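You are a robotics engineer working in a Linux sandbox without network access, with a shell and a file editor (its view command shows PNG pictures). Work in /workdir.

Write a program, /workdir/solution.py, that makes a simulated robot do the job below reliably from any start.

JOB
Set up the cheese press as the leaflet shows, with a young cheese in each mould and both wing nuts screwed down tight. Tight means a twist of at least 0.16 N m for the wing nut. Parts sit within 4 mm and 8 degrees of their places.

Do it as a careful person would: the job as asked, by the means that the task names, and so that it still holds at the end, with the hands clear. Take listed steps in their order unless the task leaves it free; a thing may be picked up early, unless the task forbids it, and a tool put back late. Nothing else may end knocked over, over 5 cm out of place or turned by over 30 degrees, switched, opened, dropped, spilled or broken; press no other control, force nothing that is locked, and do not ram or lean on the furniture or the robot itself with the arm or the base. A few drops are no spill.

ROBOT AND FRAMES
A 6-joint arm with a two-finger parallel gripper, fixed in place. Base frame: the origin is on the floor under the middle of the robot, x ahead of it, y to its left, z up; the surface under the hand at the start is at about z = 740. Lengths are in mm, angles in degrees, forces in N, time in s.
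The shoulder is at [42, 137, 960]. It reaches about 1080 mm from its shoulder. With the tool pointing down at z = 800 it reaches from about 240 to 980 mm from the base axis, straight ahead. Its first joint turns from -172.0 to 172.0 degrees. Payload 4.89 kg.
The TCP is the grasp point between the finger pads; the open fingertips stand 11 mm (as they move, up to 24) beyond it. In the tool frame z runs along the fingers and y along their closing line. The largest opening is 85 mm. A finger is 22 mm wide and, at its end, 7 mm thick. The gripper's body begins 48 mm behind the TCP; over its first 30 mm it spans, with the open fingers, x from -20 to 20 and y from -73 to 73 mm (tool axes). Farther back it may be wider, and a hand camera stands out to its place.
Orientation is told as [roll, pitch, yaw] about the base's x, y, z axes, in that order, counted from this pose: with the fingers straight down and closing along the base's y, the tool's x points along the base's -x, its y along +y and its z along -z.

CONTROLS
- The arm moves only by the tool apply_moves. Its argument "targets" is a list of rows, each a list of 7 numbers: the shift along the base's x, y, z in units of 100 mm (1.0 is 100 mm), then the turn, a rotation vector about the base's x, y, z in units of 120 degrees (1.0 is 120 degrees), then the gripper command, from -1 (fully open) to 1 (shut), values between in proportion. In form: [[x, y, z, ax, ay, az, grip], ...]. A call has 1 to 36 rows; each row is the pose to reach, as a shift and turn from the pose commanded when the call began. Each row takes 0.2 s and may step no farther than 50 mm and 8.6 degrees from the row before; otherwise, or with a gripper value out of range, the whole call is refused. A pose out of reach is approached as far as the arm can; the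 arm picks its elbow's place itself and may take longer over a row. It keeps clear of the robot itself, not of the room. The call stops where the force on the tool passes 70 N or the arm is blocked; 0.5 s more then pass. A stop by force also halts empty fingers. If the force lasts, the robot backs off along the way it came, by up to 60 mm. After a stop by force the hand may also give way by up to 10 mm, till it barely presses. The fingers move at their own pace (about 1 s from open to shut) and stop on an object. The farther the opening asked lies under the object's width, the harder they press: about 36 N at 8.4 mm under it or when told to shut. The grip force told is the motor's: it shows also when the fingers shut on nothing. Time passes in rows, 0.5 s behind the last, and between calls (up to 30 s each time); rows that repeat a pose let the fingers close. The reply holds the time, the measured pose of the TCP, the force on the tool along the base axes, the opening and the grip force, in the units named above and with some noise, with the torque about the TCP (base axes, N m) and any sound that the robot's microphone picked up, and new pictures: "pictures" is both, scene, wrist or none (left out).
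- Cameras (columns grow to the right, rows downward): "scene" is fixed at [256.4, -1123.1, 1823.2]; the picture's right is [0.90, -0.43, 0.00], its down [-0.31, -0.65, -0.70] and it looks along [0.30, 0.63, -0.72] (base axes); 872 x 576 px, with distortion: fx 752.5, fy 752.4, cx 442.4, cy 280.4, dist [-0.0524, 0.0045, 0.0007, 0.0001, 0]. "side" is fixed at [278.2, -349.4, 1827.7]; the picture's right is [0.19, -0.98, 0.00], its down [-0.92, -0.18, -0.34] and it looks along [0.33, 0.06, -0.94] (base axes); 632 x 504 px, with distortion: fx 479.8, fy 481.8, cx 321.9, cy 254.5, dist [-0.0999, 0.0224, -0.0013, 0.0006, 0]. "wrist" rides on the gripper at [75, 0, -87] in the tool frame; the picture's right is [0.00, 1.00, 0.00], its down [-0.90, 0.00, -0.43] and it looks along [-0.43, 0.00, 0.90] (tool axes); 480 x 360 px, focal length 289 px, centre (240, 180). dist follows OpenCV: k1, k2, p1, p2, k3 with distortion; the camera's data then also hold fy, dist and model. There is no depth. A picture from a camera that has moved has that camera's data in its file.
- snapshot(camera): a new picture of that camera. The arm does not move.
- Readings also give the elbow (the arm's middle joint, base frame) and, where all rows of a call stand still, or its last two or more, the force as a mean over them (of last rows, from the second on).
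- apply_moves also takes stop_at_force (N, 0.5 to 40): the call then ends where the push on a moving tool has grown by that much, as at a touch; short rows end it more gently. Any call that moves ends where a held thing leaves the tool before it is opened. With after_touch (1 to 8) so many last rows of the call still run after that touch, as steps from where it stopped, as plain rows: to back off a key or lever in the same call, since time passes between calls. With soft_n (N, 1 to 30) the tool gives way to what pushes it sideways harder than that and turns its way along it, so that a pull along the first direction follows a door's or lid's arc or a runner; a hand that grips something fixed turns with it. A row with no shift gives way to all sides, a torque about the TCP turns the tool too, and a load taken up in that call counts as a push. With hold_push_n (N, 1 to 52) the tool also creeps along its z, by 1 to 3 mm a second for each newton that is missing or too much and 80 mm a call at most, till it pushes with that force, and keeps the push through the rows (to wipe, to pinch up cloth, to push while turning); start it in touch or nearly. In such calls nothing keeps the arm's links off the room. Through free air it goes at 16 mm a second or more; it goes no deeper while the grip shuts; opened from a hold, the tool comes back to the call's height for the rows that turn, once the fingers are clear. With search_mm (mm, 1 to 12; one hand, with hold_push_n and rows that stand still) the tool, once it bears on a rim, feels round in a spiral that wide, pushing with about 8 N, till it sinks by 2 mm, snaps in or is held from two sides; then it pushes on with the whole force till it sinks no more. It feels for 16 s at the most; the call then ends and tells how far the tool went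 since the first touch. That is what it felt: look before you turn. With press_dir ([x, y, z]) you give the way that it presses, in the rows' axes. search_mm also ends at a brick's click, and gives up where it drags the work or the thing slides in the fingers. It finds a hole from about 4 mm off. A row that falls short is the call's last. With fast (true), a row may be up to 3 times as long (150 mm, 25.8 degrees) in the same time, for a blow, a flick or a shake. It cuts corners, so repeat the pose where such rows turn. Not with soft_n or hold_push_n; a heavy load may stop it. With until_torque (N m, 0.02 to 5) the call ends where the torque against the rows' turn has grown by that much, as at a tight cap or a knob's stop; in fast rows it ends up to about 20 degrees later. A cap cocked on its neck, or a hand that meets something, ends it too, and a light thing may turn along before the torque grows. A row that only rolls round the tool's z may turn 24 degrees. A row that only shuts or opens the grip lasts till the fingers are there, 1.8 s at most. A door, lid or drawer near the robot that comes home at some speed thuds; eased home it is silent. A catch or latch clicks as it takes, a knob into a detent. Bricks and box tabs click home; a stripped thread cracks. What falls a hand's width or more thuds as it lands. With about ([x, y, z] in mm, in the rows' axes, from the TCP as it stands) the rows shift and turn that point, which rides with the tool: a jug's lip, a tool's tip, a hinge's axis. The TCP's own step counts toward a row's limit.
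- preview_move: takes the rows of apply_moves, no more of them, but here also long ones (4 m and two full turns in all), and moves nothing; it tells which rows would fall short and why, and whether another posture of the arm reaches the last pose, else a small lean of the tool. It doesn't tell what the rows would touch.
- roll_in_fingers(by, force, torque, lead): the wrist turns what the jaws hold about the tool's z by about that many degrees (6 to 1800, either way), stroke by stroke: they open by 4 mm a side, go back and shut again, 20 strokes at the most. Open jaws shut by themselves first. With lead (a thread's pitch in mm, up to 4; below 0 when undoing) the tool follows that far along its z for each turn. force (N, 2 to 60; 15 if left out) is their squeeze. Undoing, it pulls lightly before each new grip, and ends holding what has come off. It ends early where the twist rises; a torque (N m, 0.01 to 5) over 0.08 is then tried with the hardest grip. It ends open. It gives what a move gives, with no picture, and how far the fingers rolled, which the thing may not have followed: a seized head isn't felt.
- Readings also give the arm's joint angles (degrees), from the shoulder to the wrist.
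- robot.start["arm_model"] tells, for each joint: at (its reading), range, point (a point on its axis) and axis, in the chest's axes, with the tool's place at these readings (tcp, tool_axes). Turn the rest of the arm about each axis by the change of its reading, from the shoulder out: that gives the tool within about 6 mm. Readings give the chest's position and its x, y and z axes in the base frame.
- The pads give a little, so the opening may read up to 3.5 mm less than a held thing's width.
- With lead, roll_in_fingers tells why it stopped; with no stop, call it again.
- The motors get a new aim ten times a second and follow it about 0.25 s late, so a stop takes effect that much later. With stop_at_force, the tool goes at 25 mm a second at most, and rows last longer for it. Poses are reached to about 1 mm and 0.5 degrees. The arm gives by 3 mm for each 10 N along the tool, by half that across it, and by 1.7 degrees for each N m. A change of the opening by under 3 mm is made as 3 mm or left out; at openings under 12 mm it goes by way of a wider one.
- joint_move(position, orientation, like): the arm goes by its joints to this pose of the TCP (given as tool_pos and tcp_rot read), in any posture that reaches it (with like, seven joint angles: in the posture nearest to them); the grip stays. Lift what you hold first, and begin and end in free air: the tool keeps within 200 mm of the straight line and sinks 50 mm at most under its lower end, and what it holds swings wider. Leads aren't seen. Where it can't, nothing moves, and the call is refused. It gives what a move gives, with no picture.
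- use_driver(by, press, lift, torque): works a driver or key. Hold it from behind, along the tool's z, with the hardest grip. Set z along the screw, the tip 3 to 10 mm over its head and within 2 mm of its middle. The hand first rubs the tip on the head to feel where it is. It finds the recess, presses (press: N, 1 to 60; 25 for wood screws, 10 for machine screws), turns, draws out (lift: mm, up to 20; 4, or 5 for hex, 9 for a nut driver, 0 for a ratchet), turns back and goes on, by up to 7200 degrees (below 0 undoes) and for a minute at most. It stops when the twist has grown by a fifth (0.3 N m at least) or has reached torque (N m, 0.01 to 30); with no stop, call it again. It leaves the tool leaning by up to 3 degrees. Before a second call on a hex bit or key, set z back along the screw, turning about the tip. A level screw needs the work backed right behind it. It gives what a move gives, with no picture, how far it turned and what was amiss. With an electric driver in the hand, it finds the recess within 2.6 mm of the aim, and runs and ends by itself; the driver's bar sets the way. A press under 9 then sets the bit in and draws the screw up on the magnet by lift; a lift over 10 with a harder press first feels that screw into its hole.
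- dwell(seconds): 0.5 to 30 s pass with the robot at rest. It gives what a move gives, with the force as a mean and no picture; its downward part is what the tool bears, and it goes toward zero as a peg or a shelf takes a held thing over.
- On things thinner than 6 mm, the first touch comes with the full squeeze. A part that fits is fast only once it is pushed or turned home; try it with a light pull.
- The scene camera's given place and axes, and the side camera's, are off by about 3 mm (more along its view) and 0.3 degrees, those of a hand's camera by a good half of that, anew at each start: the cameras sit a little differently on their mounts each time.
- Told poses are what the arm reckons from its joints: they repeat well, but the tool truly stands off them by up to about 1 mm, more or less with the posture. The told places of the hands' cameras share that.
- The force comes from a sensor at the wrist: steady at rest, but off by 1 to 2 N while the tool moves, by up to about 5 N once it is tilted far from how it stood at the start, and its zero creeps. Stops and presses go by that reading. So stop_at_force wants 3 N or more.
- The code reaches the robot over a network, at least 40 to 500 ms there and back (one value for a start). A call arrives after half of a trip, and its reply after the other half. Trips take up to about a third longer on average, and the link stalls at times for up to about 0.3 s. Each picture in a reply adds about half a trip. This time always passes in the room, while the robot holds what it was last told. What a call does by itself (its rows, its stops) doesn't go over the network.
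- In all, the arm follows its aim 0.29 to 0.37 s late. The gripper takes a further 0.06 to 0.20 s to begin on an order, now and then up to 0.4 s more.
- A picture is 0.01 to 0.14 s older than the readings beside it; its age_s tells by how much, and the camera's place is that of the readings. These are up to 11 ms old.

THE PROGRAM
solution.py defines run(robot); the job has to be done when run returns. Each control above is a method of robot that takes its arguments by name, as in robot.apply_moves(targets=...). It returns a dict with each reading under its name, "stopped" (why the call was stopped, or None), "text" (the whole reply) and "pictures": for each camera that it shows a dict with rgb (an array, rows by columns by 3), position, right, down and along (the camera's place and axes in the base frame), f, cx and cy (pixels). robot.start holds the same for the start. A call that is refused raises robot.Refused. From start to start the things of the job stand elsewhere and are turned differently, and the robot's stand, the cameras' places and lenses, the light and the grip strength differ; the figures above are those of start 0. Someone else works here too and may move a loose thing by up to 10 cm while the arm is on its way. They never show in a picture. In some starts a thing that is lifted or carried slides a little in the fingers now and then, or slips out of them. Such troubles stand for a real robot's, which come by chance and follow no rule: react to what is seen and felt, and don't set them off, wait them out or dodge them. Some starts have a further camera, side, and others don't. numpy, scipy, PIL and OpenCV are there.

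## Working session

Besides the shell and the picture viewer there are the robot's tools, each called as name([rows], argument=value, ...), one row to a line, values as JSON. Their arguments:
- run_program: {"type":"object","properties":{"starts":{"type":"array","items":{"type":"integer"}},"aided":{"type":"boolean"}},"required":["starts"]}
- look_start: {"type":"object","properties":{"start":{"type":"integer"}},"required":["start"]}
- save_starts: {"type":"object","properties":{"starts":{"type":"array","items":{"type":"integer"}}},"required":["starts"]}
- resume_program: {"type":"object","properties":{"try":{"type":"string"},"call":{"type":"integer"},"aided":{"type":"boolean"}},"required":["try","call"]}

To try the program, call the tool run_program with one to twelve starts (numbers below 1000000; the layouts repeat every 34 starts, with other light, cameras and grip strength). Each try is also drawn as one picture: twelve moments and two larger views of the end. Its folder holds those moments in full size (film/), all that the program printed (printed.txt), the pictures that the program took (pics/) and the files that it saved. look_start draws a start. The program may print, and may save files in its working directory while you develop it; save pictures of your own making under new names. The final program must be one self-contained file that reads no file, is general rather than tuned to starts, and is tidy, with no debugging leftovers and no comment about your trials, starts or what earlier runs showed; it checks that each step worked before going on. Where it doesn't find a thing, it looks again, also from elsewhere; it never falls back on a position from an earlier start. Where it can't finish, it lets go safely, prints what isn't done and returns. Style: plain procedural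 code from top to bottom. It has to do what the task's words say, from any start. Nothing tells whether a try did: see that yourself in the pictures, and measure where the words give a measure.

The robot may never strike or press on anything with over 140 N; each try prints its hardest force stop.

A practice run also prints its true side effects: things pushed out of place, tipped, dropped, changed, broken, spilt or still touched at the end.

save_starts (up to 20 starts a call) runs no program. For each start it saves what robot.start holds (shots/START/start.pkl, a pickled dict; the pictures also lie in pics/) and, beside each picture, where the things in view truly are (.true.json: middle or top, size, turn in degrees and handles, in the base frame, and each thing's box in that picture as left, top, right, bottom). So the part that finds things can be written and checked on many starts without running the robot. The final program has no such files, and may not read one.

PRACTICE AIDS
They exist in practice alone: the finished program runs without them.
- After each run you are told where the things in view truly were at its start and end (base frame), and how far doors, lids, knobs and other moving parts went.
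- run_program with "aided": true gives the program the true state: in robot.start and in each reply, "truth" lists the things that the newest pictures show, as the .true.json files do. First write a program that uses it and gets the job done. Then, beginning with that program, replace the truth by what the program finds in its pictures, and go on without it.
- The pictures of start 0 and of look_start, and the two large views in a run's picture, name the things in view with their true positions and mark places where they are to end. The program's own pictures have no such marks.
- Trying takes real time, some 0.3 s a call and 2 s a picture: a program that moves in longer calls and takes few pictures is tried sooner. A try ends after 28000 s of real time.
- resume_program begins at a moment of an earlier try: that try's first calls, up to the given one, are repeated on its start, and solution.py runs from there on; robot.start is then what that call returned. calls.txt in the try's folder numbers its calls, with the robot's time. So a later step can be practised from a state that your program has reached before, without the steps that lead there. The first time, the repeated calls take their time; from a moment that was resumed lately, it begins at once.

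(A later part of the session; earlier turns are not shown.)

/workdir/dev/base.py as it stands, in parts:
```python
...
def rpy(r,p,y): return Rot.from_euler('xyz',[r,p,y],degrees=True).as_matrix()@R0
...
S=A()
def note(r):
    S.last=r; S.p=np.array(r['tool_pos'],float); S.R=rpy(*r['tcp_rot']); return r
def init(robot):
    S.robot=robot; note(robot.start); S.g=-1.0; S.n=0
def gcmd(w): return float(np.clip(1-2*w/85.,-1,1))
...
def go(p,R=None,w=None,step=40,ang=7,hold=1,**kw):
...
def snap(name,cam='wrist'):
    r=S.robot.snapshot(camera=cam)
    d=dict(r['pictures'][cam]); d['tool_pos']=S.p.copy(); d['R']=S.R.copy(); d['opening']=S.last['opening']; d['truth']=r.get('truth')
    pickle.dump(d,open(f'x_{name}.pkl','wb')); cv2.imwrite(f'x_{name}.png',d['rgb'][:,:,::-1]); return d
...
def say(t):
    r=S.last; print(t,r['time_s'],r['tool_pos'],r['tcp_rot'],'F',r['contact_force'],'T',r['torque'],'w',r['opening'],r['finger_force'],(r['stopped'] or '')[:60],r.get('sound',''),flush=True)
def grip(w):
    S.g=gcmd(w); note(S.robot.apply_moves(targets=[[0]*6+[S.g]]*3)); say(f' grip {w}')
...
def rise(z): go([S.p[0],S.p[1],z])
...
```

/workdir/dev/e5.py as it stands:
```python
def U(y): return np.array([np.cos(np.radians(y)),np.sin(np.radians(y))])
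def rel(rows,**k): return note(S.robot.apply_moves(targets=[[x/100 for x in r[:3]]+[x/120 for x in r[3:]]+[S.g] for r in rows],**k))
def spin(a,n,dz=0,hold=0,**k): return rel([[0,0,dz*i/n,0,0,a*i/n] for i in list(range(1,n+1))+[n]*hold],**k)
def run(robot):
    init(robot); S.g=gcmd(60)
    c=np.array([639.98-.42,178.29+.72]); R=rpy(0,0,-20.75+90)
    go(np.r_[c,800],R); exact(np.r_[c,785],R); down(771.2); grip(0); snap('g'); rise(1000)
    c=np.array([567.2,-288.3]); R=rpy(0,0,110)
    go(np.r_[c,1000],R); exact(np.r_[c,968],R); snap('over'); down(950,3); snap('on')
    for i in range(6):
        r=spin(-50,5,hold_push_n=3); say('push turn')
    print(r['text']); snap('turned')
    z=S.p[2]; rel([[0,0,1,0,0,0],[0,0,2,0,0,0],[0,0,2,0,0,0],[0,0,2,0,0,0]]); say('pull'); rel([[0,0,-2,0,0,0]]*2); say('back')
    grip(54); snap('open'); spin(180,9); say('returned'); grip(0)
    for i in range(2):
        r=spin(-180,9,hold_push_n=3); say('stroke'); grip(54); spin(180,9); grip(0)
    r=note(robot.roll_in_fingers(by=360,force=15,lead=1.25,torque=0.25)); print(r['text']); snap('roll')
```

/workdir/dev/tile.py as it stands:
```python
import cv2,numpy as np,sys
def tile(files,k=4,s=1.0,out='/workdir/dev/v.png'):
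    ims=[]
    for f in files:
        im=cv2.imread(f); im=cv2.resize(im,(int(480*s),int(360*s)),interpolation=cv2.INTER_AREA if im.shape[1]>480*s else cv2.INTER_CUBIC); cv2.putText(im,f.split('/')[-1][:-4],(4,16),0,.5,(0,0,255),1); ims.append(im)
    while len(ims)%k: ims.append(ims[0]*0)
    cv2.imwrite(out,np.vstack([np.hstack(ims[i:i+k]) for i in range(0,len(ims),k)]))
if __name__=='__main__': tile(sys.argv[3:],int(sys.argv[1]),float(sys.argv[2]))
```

resume_program(try="006_start0", call=321, aided=true)

```text
start 0: the program ran to its end; ended at 539 s after 40 calls; force stops 0; side effects: none; picture: runs/007_start0/film.png
truly, at the start (base frame, mm): cheese press slate middle [581.0, -173.0, 834.0], turned -97.0 degrees; whey tray middle [635.0, 123.0, 750.0], turned -119.0 degrees; cheese mould middle [388.0, 3.0, 775.0], turned 64.0 degrees; young cheese middle [893.0, 26.0, 760.0], turned -47.0 degrees; beech follower middle [462.0, 140.0, 768.0], turned -154.0 degrees; press spring middle [421.0, -122.0, 756.0], turned 176.0 degrees; cheese mould middle [534.0, -489.0, 775.0], turned -130.0 degrees; young cheese middle [596.0, -595.0, 760.0], turned 113.0 degrees; beech follower middle [432.0, -317.0, 768.0], turned -32.0 degrees; press spring middle [631.0, -418.0, 756.0], turned -22.0 degrees; oak press bar middle [741.0, -268.0, 748.0], turned -105.0 degrees; wing nut middle [755.0, -56.0, 749.0], turned -19.0 degrees; wing nut middle [530.0, -394.0, 749.0], turned 63.0 degrees
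truly, at the end (base frame, mm): cheese press slate middle [581.0, -173.0, 834.0], turned -97.0 degrees; whey tray middle [581.0, -173.0, 776.0], turned -97.0 degrees; cheese mould middle [576.0, -219.0, 805.0], turned 26.0 degrees; beech follower middle [576.0, -218.0, 842.0], turned 109.0 degrees; press spring middle [567.0, -287.0, 902.0], turned 167.0 degrees; cheese mould middle [587.0, -129.0, 805.0], turned -92.0 degrees; young cheese middle [586.0, -129.0, 794.0], turned -159.0 degrees; beech follower middle [587.0, -130.0, 842.0], turned 52.0 degrees; press spring middle [596.0, -58.0, 902.0], turned -30.0 degrees; oak press bar middle [581.0, -173.0, 878.0], turned -97.0 degrees; wing nut middle [567.0, -288.0, 934.0], turned 80.0 degrees; wing nut middle [530.0, -394.0, 749.0], turned 63.0 degrees; cheese press leaflet middle [917.0, -529.0, 873.0], turned -91.0 degrees
.06] w 43.9 34.8  
push turn 486.0 [567.1, -287.8, 957.2] [0.1, 0.0, -40.1] F [-3.1, 1.5, 2.9] T [0.04, 0.04, 0.04] w 43.9 35.3  
push turn 487.7 [567.3, -287.9, 957.0] [0.2, 0.0, -89.8] F [0.1, -0.3, 3.1] T [0.09, 0.02, 0.05] w 43.9 35.0  
push turn 489.4 [567.6, -288.0, 956.8] [0.2, 0.1, -139.8] F [0.0, 0.7, 3.4] T [-0.01, -0.05, 0.06] w 43.9 34.9  
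push turn 491.2 [567.7, -288.2, 956.6] [0.1, 0.0, 170.5] F [0.3, -0.4, 1.0] T [0.01, 0.02, 0.05] w 43.9 35.3  
time_s: 491.2
tool_pos: [567.7, -288.2, 956.6]
tcp_rot: [0.1, 0.0, 170.5]
contact_force: [0.3, -0.4, 1.0]
torque: [0.01, 0.02, 0.05]
opening: 43.9
finger_force: 35.3
joint angles: [-42.8, 15.7, 0.0, 100.2, 115.9, 90.1, 146.7]
elbow: [149.0, -72.8, 1369.0]
joints allow a turn about the tool's z of: [20.0, -320.0]
chest position: [0.1, 0.0, 959.9]
chest axes: [[1.0, 0.0, 0.0], [0.0, 1.0, 0.0], [0.0, 0.0, 1.0]]
pull 492.8 [567.7, -288.2, 956.6] [0.1, 0.0, 170.5] F [-0.2, -0.2, -5.5] T [0.0, -0.02, 0.02] w 43.9 34.8  
back 493.9 [567.7, -288.2, 956.6] [0.1, 0.1, 170.5] F [-0.4, 0.6, 0.0] T [-0.03, 0.01, 0.02] w 43.9 35.3  
 grip 54 495.6 [567.7, -288.2, 956.6] [0.1, 0.1, 170.5] F [0.1, 0.2, 0.6] T [-0.02, -0.01, 0.02] w 54.4 0.1  
returned 498.3 [567.7, -288.0, 956.7] [0.0, -0.2, -9.6] F [0.1, -0.1, 0.6] T [0.02, -0.01, 0.01] w 54.4 0.1  
 grip 0 500.0 [567.7, -288.2, 956.9] [0.0, -0.3, -9.6] F [0.0, 0.0, 3.0] T [0.06, 0.0, 0.0] w 43.9 35.2  
stroke 502.5 [567.0, -287.8, 956.0] [0.1, -0.1, 170.1] F [-3.0, 1.4, 3.4] T [0.07, 0.01, 0.05] w 43.9 35.3  
 grip 54 504.5 [566.9, -287.8, 956.0] [0.1, -0.1, 169.9] F [0.3, -0.4, 0.0] T [0.08, 0.03, 0.01] w 54.4 0.1  
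 grip 0 508.9 [567.7, -288.0, 955.5] [-0.3, -0.1, -9.6] F [-0.1, -0.4, 0.2] T [0.06, -0.05, 0.01] w 43.9 35.9  
stroke 511.4 [567.2, -287.9, 954.7] [0.0, 0.1, 170.3] F [-0.2, 0.0, 2.9] T [0.06, 0.05, 0.05] w 43.9 36.0  
 grip 54 513.2 [567.9, -288.3, 953.9] [0.0, 0.1, 170.2] F [-0.1, -0.2, 0.3] T [0.06, -0.03, 0.02] w 54.4 0.0  
 grip 0 517.7 [567.9, -288.0, 954.1] [-0.1, -0.2, -9.5] F [-0.1, -0.2, 0.8] T [0.03, -0.04, 0.02] w 43.9 34.7  
time_s: 538.4
tool_pos: [567.3, -287.9, 953.1]
tcp_rot: [0.2, -0.2, 170.3]
contact_force: [-0.1, 0.4, 0.0]
mean force: [-0.16, 0.09, 0.0]
torque: [-0.05, -0.03, 0.01]
opening: 64.4
finger_force: 0.0
joint angles: [-42.7, 15.9, 0.0, 100.3, 116.2, 90.3, 147.0]
elbow: [150.0, -73.9, 1369.0]
chest position: [0.1, 0.0, 959.9]
chest axes: [[1.0, 0.0, 0.0], [0.0, 1.0, 0.0], [0.0, 0.0, 1.0]]
fingers rolled: 360.0
strokes: 3
```

```bash
cd /workdir/runs; d=$(ls -d * | tail -1); echo $d; head -20 $d/printed.txt | cut -c1-200; tail -14 $d/calls.txt | tr '\n' ';'; cd $d;  python3 ../../dev/tile.py 3 1 x_g.png x_over.png x_on.png x_turned.png x_open.png x_roll.png
```

```text
007_start0
 down 468.7 [639.2, 179.0, 771.1] [-0.2, 0.1, 69.2] F [0.5, 0.1, 0.4] T [-0.01, 0.06, 0.03] w 60.5 0.0  
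 grip 0 471.0 [639.2, 179.0, 771.3] [-0.2, 0.1, 69.2] F [0.3, 0.0, 0.5] T [0.02, 0.02, 0.03] w 43.9 34.9  
 down 480.7 [567.4, -288.3, 957.7] [0.2, -0.1, 110.1] F [0.4, -0.4, 0.9] T [0.03, -0.01, 0.01] w 43.9 35.4 stopped in row 6: the force on the tool changed by as much a 
push turn 482.6 [567.1, -288.3, 957.5] [0.0, -0.1, 60.2] F [0.1, -0.4, 3.5] T [0.07, 0.07, 0.06] w 43.9 34.9  
push turn 484.3 [567.0, -288.0, 957.3] [0.0, 0.0, 10.2] F [-3.1, 1.2, 1.7] T [0.03, -0.02, 0.06] w 43.9 34.8  
push turn 486.0 [567.1, -287.8, 957.2] [0.1, 0.0, -40.1] F [-3.1, 1.5, 2.9] T [0.04, 0.04, 0.04] w 43.9 35.3  
push turn 487.7 [567.3, -287.9, 957.0] [0.2, 0.0, -89.8] F [0.1, -0.3, 3.1] T [0.09, 0.02, 0.05] w 43.9 35.0  
push turn 489.4 [567.6, -288.0, 956.8] [0.2, 0.1, -139.8] F [0.0, 0.7, 3.4] T [-0.01, -0.05, 0.06] w 43.9 34.9  
push turn 491.2 [567.7, -288.2, 956.6] [0.1, 0.0, 170.5] F [0.3, -0.4, 1.0] T [0.01, 0.02, 0.05] w 43.9 35.3  
time_s: 491.2
tool_pos: [567.7, -288.2, 956.6]
tcp_rot: [0.1, 0.0, 170.5]
contact_force: [0.3, -0.4, 1.0]
torque: [0.01, 0.02, 0.05]
opening: 43.9
finger_force: 35.3
joint angles: [-42.8, 15.7, 0.0, 100.2, 115.9, 90.1, 146.7]
elbow: [149.0, -72.8, 1369.0]
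joints allow a turn about the tool's z of: [20.0, -320.0]
chest position: [0.1, 0.0, 959.9]
348 495.6 s apply_moves;349 495.7 s snapshot;350 498.3 s apply_moves;351 500.0 s apply_moves;352 502.5 s apply_moves;353 504.5 s apply_moves;354 507.0 s apply_moves;355 508.9 s apply_moves;356 511.4 s apply_moves;357 513.2 s apply_moves;358 515.8 s apply_moves;359 517.7 s apply_moves;360 538.4 s roll_in_fingers;361 538.5 s snapshot;
```

View /workdir/dev/v.png

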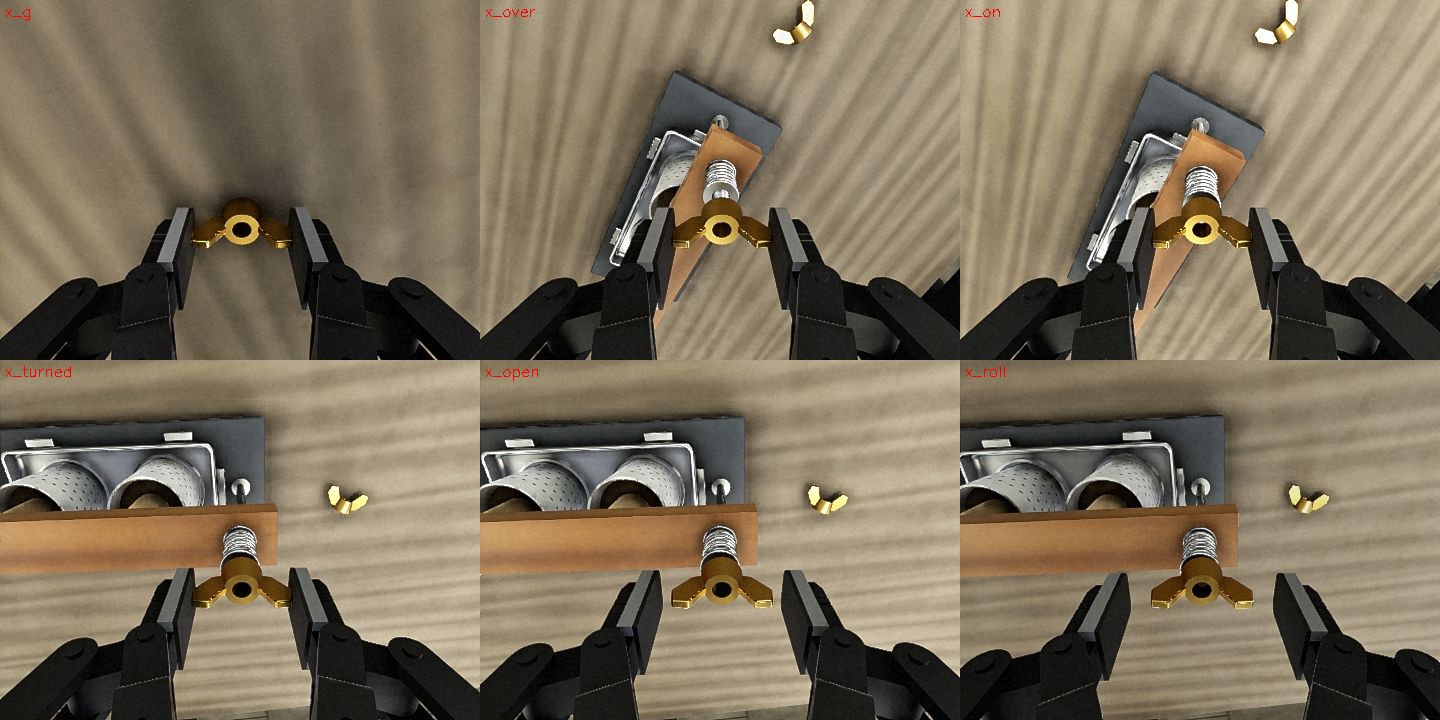

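```bash
cd /workdir/dev; python3 - <<'E'
s=open('e5.py').read()
s=s[:s.index("    for i in range(6)")].replace("snap('g'); ","").replace("snap('over'); ","").replace("; snap('on')","")+"""    spin(-200,10,hold_push_n=3); say('first'); rel([[0,0,2,0,0,0]]*3); say('pull'); rel([[0,0,-2,0,0,0]])
    def back(a):
        go_=gcmd(53); S.g=1.0
        rows=[[0,0,0,0,0,0,go_]]+[[0,0,0,0,0,a*i/8/120,go_] for i in range(1,9)]+[[0,0,0,0,0,a/120,go_]]*2+[[0,0,0,0,0,a/120,1]]
        note(robot.apply_moves(targets=rows)); say(' back')
    for i in range(20):
        back(180)
        r=spin(-180,9,dz=-.7,until_torque=0.12); say(f'stroke {i}')
        if r['stopped']: break
    print(r['text']); snap('seat')
    for i in range(14):
        if S.last['joint angles'][6]>160: back(180)
        r=spin(-4,1,hold=2); say('more')
        if r['stopped'] or r['torque'][2]>0.9: break
    print(r['text']); grip(54); rise(1000); snap('end')
"""
open('e6.py','w').write(s)
E
cat base.py e6.py > ../solution.py
```

```text
(no output)
```

resume_program(try="006_start0", call=321, aided=true)

```text
start 0: the program ran to its end; ended at 598 s after 61 calls; force stops 0; side effects: none; picture: runs/008_start0/film.png
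truly, at the start (base frame, mm): cheese press slate middle [581.0, -173.0, 834.0], turned -97.0 degrees; whey tray middle [635.0, 123.0, 750.0], turned -119.0 degrees; cheese mould middle [388.0, 3.0, 775.0], turned 64.0 degrees; young cheese middle [893.0, 26.0, 760.0], turned -47.0 degrees; beech follower middle [462.0, 140.0, 768.0], turned -154.0 degrees; press spring middle [421.0, -122.0, 756.0], turned 176.0 degrees; cheese mould middle [534.0, -489.0, 775.0], turned -130.0 degrees; young cheese middle [596.0, -595.0, 760.0], turned 113.0 degrees; beech follower middle [432.0, -317.0, 768.0], turned -32.0 degrees; press spring middle [631.0, -418.0, 756.0], turned -22.0 degrees; oak press bar middle [741.0, -268.0, 748.0], turned -105.0 degrees; wing nut middle [755.0, -56.0, 749.0], turned -19.0 degrees; wing nut middle [530.0, -394.0, 749.0], turned 63.0 degrees
truly, at the end (base frame, mm): cheese press slate middle [581.0, -173.0, 834.0], turned -97.0 degrees; whey tray middle [581.0, -173.0, 776.0], turned -97.0 degrees; cheese mould middle [576.0, -219.0, 805.0], turned 26.0 degrees; beech follower middle [575.0, -218.0, 842.0], turned 109.0 degrees; press spring middle [566.0, -287.0, 902.0], turned 167.0 degrees; cheese mould middle [587.0, -129.0, 805.0], turned -92.0 degrees; beech follower middle [587.0, -130.0, 842.0], turned 52.0 degrees; press spring middle [596.0, -58.0, 902.0], turned -30.0 degrees; oak press bar middle [581.0, -172.0, 878.0], turned -97.0 degrees; wing nut middle [567.0, -288.0, 930.0], turned 44.0 degrees; wing nut middle [530.0, -394.0, 749.0], turned 63.0 degrees
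tact_force: [0.0, 0.2, 0.6]
torque: [-0.01, 0.0, -0.12]
opening: 43.9
finger_force: 35.6
joint angles: [-42.8, 16.1, 0.0, 100.9, 117.0, 90.2, 15.1]
elbow: [151.1, -75.0, 1368.0]
joints allow a turn about the tool's z of: [160.0, -180.0]
chest position: [0.1, 0.0, 959.9]
chest axes: [[1.0, 0.0, 0.0], [0.0, 1.0, 0.0], [0.0, 0.0, 1.0]]
stopped in row 9: the torque grew by the amount asked; the commanded pose is now the measured one
more 575.8 [567.0, -287.8, 948.9] [-0.1, -0.1, -60.0] F [0.1, -0.3, 0.3] T [0.02, -0.01, 0.23] w 43.9 35.8  
more 577.1 [567.0, -287.8, 948.9] [-0.1, -0.1, -64.1] F [0.3, -0.7, 0.0] T [0.07, 0.03, 0.27] w 43.9 35.8  
more 578.4 [567.0, -287.8, 948.9] [0.0, -0.1, -67.9] F [-0.3, -0.3, 0.4] T [-0.01, -0.06, 0.3] w 43.9 35.1  
more 579.8 [567.0, -287.9, 948.8] [0.0, -0.2, -72.1] F [-0.1, -1.0, -0.1] T [0.12, -0.19, 0.28] w 43.9 34.9  
more 581.1 [567.0, -287.9, 948.8] [0.0, -0.2, -75.9] F [0.0, -0.6, 0.1] T [0.08, 0.01, 0.39] w 43.9 34.2  
more 582.4 [567.0, -287.8, 948.8] [0.0, -0.2, -80.0] F [0.0, -0.3, 0.3] T [0.05, 0.0, 0.26] w 43.9 34.2  
more 583.7 [567.0, -287.8, 948.8] [0.0, -0.2, -84.1] F [0.2, -0.2, 0.3] T [0.02, 0.02, 0.12] w 43.6 32.6  
more 585.1 [567.0, -287.8, 948.8] [0.0, -0.2, -88.4] F [0.4, -0.2, 0.3] T [0.04, 0.06, 0.02] w 42.8 30.6  
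more 587.0 [567.0, -287.8, 948.8] [0.0, -0.2, -92.9] F [-0.1, -0.1, 0.3] T [0.0, -0.03, -0.1] w 42.1 34.0  
more 588.4 [567.0, -287.8, 948.9] [0.0, -0.2, -96.9] F [0.3, -0.1, 0.2] T [0.04, 0.01, -0.21] w 40.7 30.6  
more 590.4 [567.0, -287.7, 949.2] [0.0, -0.2, -100.6] F [-0.5, -0.5, 0.2] T [0.02, 0.03, -0.01] w 18.4 35.6  
more 591.7 [567.0, -287.6, 949.2] [0.0, -0.1, -104.2] F [0.7, 0.2, 0.5] T [0.01, 0.07, 0.05] w 17.6 36.3  
more 593.0 [567.1, -287.6, 949.2] [0.0, -0.1, -108.3] F [-0.1, -0.3, 0.4] T [0.04, -0.03, 0.07] w 17.6 35.7  
more 594.3 [567.1, -287.6, 949.2] [0.1, -0.1, -112.2] F [0.3, -0.5, 0.1] T [0.1, 0.02, 0.1] w 17.6 35.6  
time_s: 594.3
tool_pos: [567.1, -287.6, 949.2]
tcp_rot: [0.1, -0.1, -112.2]
contact_force: [0.3, -0.5, 0.1]
mean force: [0.28, -0.57, 0.15]
torque: [0.1, 0.02, 0.1]
opening: 17.6
finger_force: 35.6
joint angles: [-42.8, 16.1, 0.0, 100.9, 117.0, 90.1, 69.4]
elbow: [151.1, -75.0, 1368.0]
joints allow a turn about the tool's z of: [100.0, -240.0]
chest position: [0.1, 0.0, 959.9]
chest axes: [[1.0, 0.0, 0.0], [0.0, 1.0, 0.0], [0.0, 0.0, 1.0]]
 grip 54 596.7 [567.1, -287.6, 949.2] [0.1, -0.1, -112.7] F [0.3, -0.7, 0.2] T [0.12, 0.03, 0.03] w 53.6 0.0
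```

```bash
cd /workdir/runs; d=$(ls -d * | tail -1); echo $d; grep -E '^(first|pull|stroke|more|stopped|sound)' $d/printed.txt | cut -c1-200; grep back $d/printed.txt | head -2
```

```text
008_start0
first 487.6 [567.0, -287.8, 956.9] [0.1, 0.0, -90.1] F [-0.2, -0.5, 3.1] T [0.06, -0.01, 0.06] w 43.9 35.2  
pull 488.9 [567.0, -287.8, 956.9] [0.1, 0.0, -90.0] F [0.0, -0.5, -2.4] T [0.05, -0.03, -0.01] w 43.9 34.9  
stroke 0 497.2 [567.0, -287.9, 955.3] [-0.1, -0.3, -90.0] F [0.2, 0.0, 0.3] T [-0.01, 0.01, 0.04] w 43.6 35.1  
stroke 1 504.6 [567.0, -288.1, 954.9] [0.1, 0.0, -90.1] F [-0.2, -0.4, 0.6] T [0.05, -0.01, 0.05] w 43.9 35.2  
stroke 2 512.0 [566.8, -287.9, 954.4] [0.1, -0.2, -90.0] F [-0.3, -0.5, 0.1] T [0.15, -0.18, 0.06] w 43.6 35.7  
stroke 3 519.5 [566.7, -288.1, 953.9] [0.1, -0.1, -90.0] F [0.1, -0.4, 2.6] T [0.05, 0.01, 0.06] w 43.9 35.0  
stroke 4 526.7 [567.1, -287.8, 953.2] [0.0, -0.2, -90.2] F [0.4, -0.1, 3.0] T [0.03, 0.05, 0.06] w 43.9 35.5  
stroke 5 535.7 [567.0, -288.1, 952.4] [0.1, 0.0, -90.1] F [-0.4, -0.4, 0.3] T [0.05, -0.05, 0.05] w 43.9 35.2  
stroke 6 543.3 [566.9, -287.8, 951.4] [0.0, 0.0, -89.9] F [0.0, -0.2, 0.1] T [0.03, -0.02, 0.05] w 43.9 36.1  
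stroke 7 551.0 [566.9, -288.0, 951.0] [-0.1, -0.1, -89.9] F [-0.1, -0.1, 0.0] T [-0.02, -0.01, 0.08] w 43.9 35.4  
stroke 8 559.6 [566.9, -287.9, 950.6] [0.0, 0.1, -89.9] F [0.0, 0.2, 2.2] T [-0.02, -0.14, 0.06] w 43.9 35.4  
stroke 9 567.2 [567.0, -288.0, 949.3] [0.0, 0.0, -90.1] F [0.0, -0.2, 0.2] T [0.02, 0.0, 0.06] w 43.9 35.5  
stroke 10 574.4 [567.0, -287.8, 948.9] [-0.1, -0.1, -57.9] F [0.0, 0.2, 0.6] T [-0.01, 0.0, -0.12] w 43.9 35.6 stopped in row 9: the torque grew by the amount asked; the c 
stopped in row 9: the torque grew by the amount asked; the commanded pose is now the measured one
more 575.8 [567.0, -287.8, 948.9] [-0.1, -0.1, -60.0] F [0.1, -0.3, 0.3] T [0.02, -0.01, 0.23] w 43.9 35.8  
more 577.1 [567.0, -287.8, 948.9] [-0.1, -0.1, -64.1] F [0.3, -0.7, 0.0] T [0.07, 0.03, 0.27] w 43.9 35.8  
more 578.4 [567.0, -287.8, 948.9] [0.0, -0.1, -67.9] F [-0.3, -0.3, 0.4] T [-0.01, -0.06, 0.3] w 43.9 35.1  
more 579.8 [567.0, -287.9, 948.8] [0.0, -0.2, -72.1] F [-0.1, -1.0, -0.1] T [0.12, -0.19, 0.28] w 43.9 34.9  
more 581.1 [567.0, -287.9, 948.8] [0.0, -0.2, -75.9] F [0.0, -0.6, 0.1] T [0.08, 0.01, 0.39] w 43.9 34.2  
more 582.4 [567.0, -287.8, 948.8] [0.0, -0.2, -80.0] F [0.0, -0.3, 0.3] T [0.05, 0.0, 0.26] w 43.9 34.2  
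more 583.7 [567.0, -287.8, 948.8] [0.0, -0.2, -84.1] F [0.2, -0.2, 0.3] T [0.02, 0.02, 0.12] w 43.6 32.6  
more 585.1 [567.0, -287.8, 948.8] [0.0, -0.2, -88.4] F [0.4, -0.2, 0.3] T [0.04, 0.06, 0.02] w 42.8 30.6  
more 587.0 [567.0, -287.8, 948.8] [0.0, -0.2, -92.9] F [-0.1, -0.1, 0.3] T [0.0, -0.03, -0.1] w 42.1 34.0  
more 588.4 [567.0, -287.8, 948.9] [0.0, -0.2, -96.9] F [0.3, -0.1, 0.2] T [0.04, 0.01, -0.21] w 40.7 30.6  
more 590.4 [567.0, -287.7, 949.2] [0.0, -0.2, -100.6] F [-0.5, -0.5, 0.2] T [0.02, 0.03, -0.01] w 18.4 35.6  
more 591.7 [567.0, -287.6, 949.2] [0.0, -0.1, -104.2] F [0.7, 0.2, 0.5] T [0.01, 0.07, 0.05] w 17.6 36.3  
more 593.0 [567.1, -287.6, 949.2] [0.0, -0.1, -108.3] F [-0.1, -0.3, 0.4] T [0.04, -0.03, 0.07] w 17.6 35.7  
more 594.3 [567.1, -287.6, 949.2] [0.1, -0.1, -112.2] F [0.3, -0.5, 0.1] T [0.1, 0.02, 0.1] w 17.6 35.6  
 back 494.7 [566.8, -287.8, 956.0] [-0.3, 0.1, 89.9] F [-0.1, -0.3, 0.3] T [0.03, -0.03, 0.02] w 43.6 35.2  
 back 502.1 [566.9, -287.8, 955.5] [-0.1, 0.0, 90.0] F [0.4, -0.2, 0.2] T [0.02, 0.06, 0.02] w 43.9 35.4  
```

```bash
cd /workdir; grep -B3 'grip 0 376.9' runs/006_start0/printed.txt | cut -c1-150; cat > dev/e7.py <<'E'
def run(robot):
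    init(robot)
    sl=[t for t in robot.start['truth'] if 'slate' in t['name']][0]; c=np.array(sl['centre'],float); y0=c[1]
    pickle.dump(robot.start,open('x_start.pkl','wb'))
    go([S.p[0],S.p[1],1130])
    k=0
    for x,ys in((420,(-290,0,290)),(680,(270,0,-270))):
        for y in ys:
            p=np.array([x,y0+y,1130.]); r=np.hypot(p[0]-60,p[1]); p[:2]=[60,0]+(p[:2]-[60,0])*min(1,785/r)
            go(p,rpy(0,0,0),step=49); snap(f's{k}'); k+=1
    for k,y in enumerate((-80,0,80)):
        R=rpy(0,0,y); go(np.r_[c[:2],1000]+R[:,0]*25,R,step=49,ang=8.4); snap(f'c{k}')
    grip(0)
E
cat dev/base.py dev/e7.py > solution.py
```

```text
cam side [0.28993994 0.8160483  0.5       ]
low corner 741.7698729810778
 down 374.9 [752.4, -67.7, 768.4] [-0.2, -30.1, 70.6] F [1.0, -0.1, 0.5] T [-0.04, 0.09, 0.09] w 60.1 0.0  
 grip 0 376.9 [752.4, -67.1, 768.2] [-0.1, -29.9, 70.5] F [1.9, 0.0, 5.5] T [-0.03, -0.01, 0.04] w 43.9 34.9  
```

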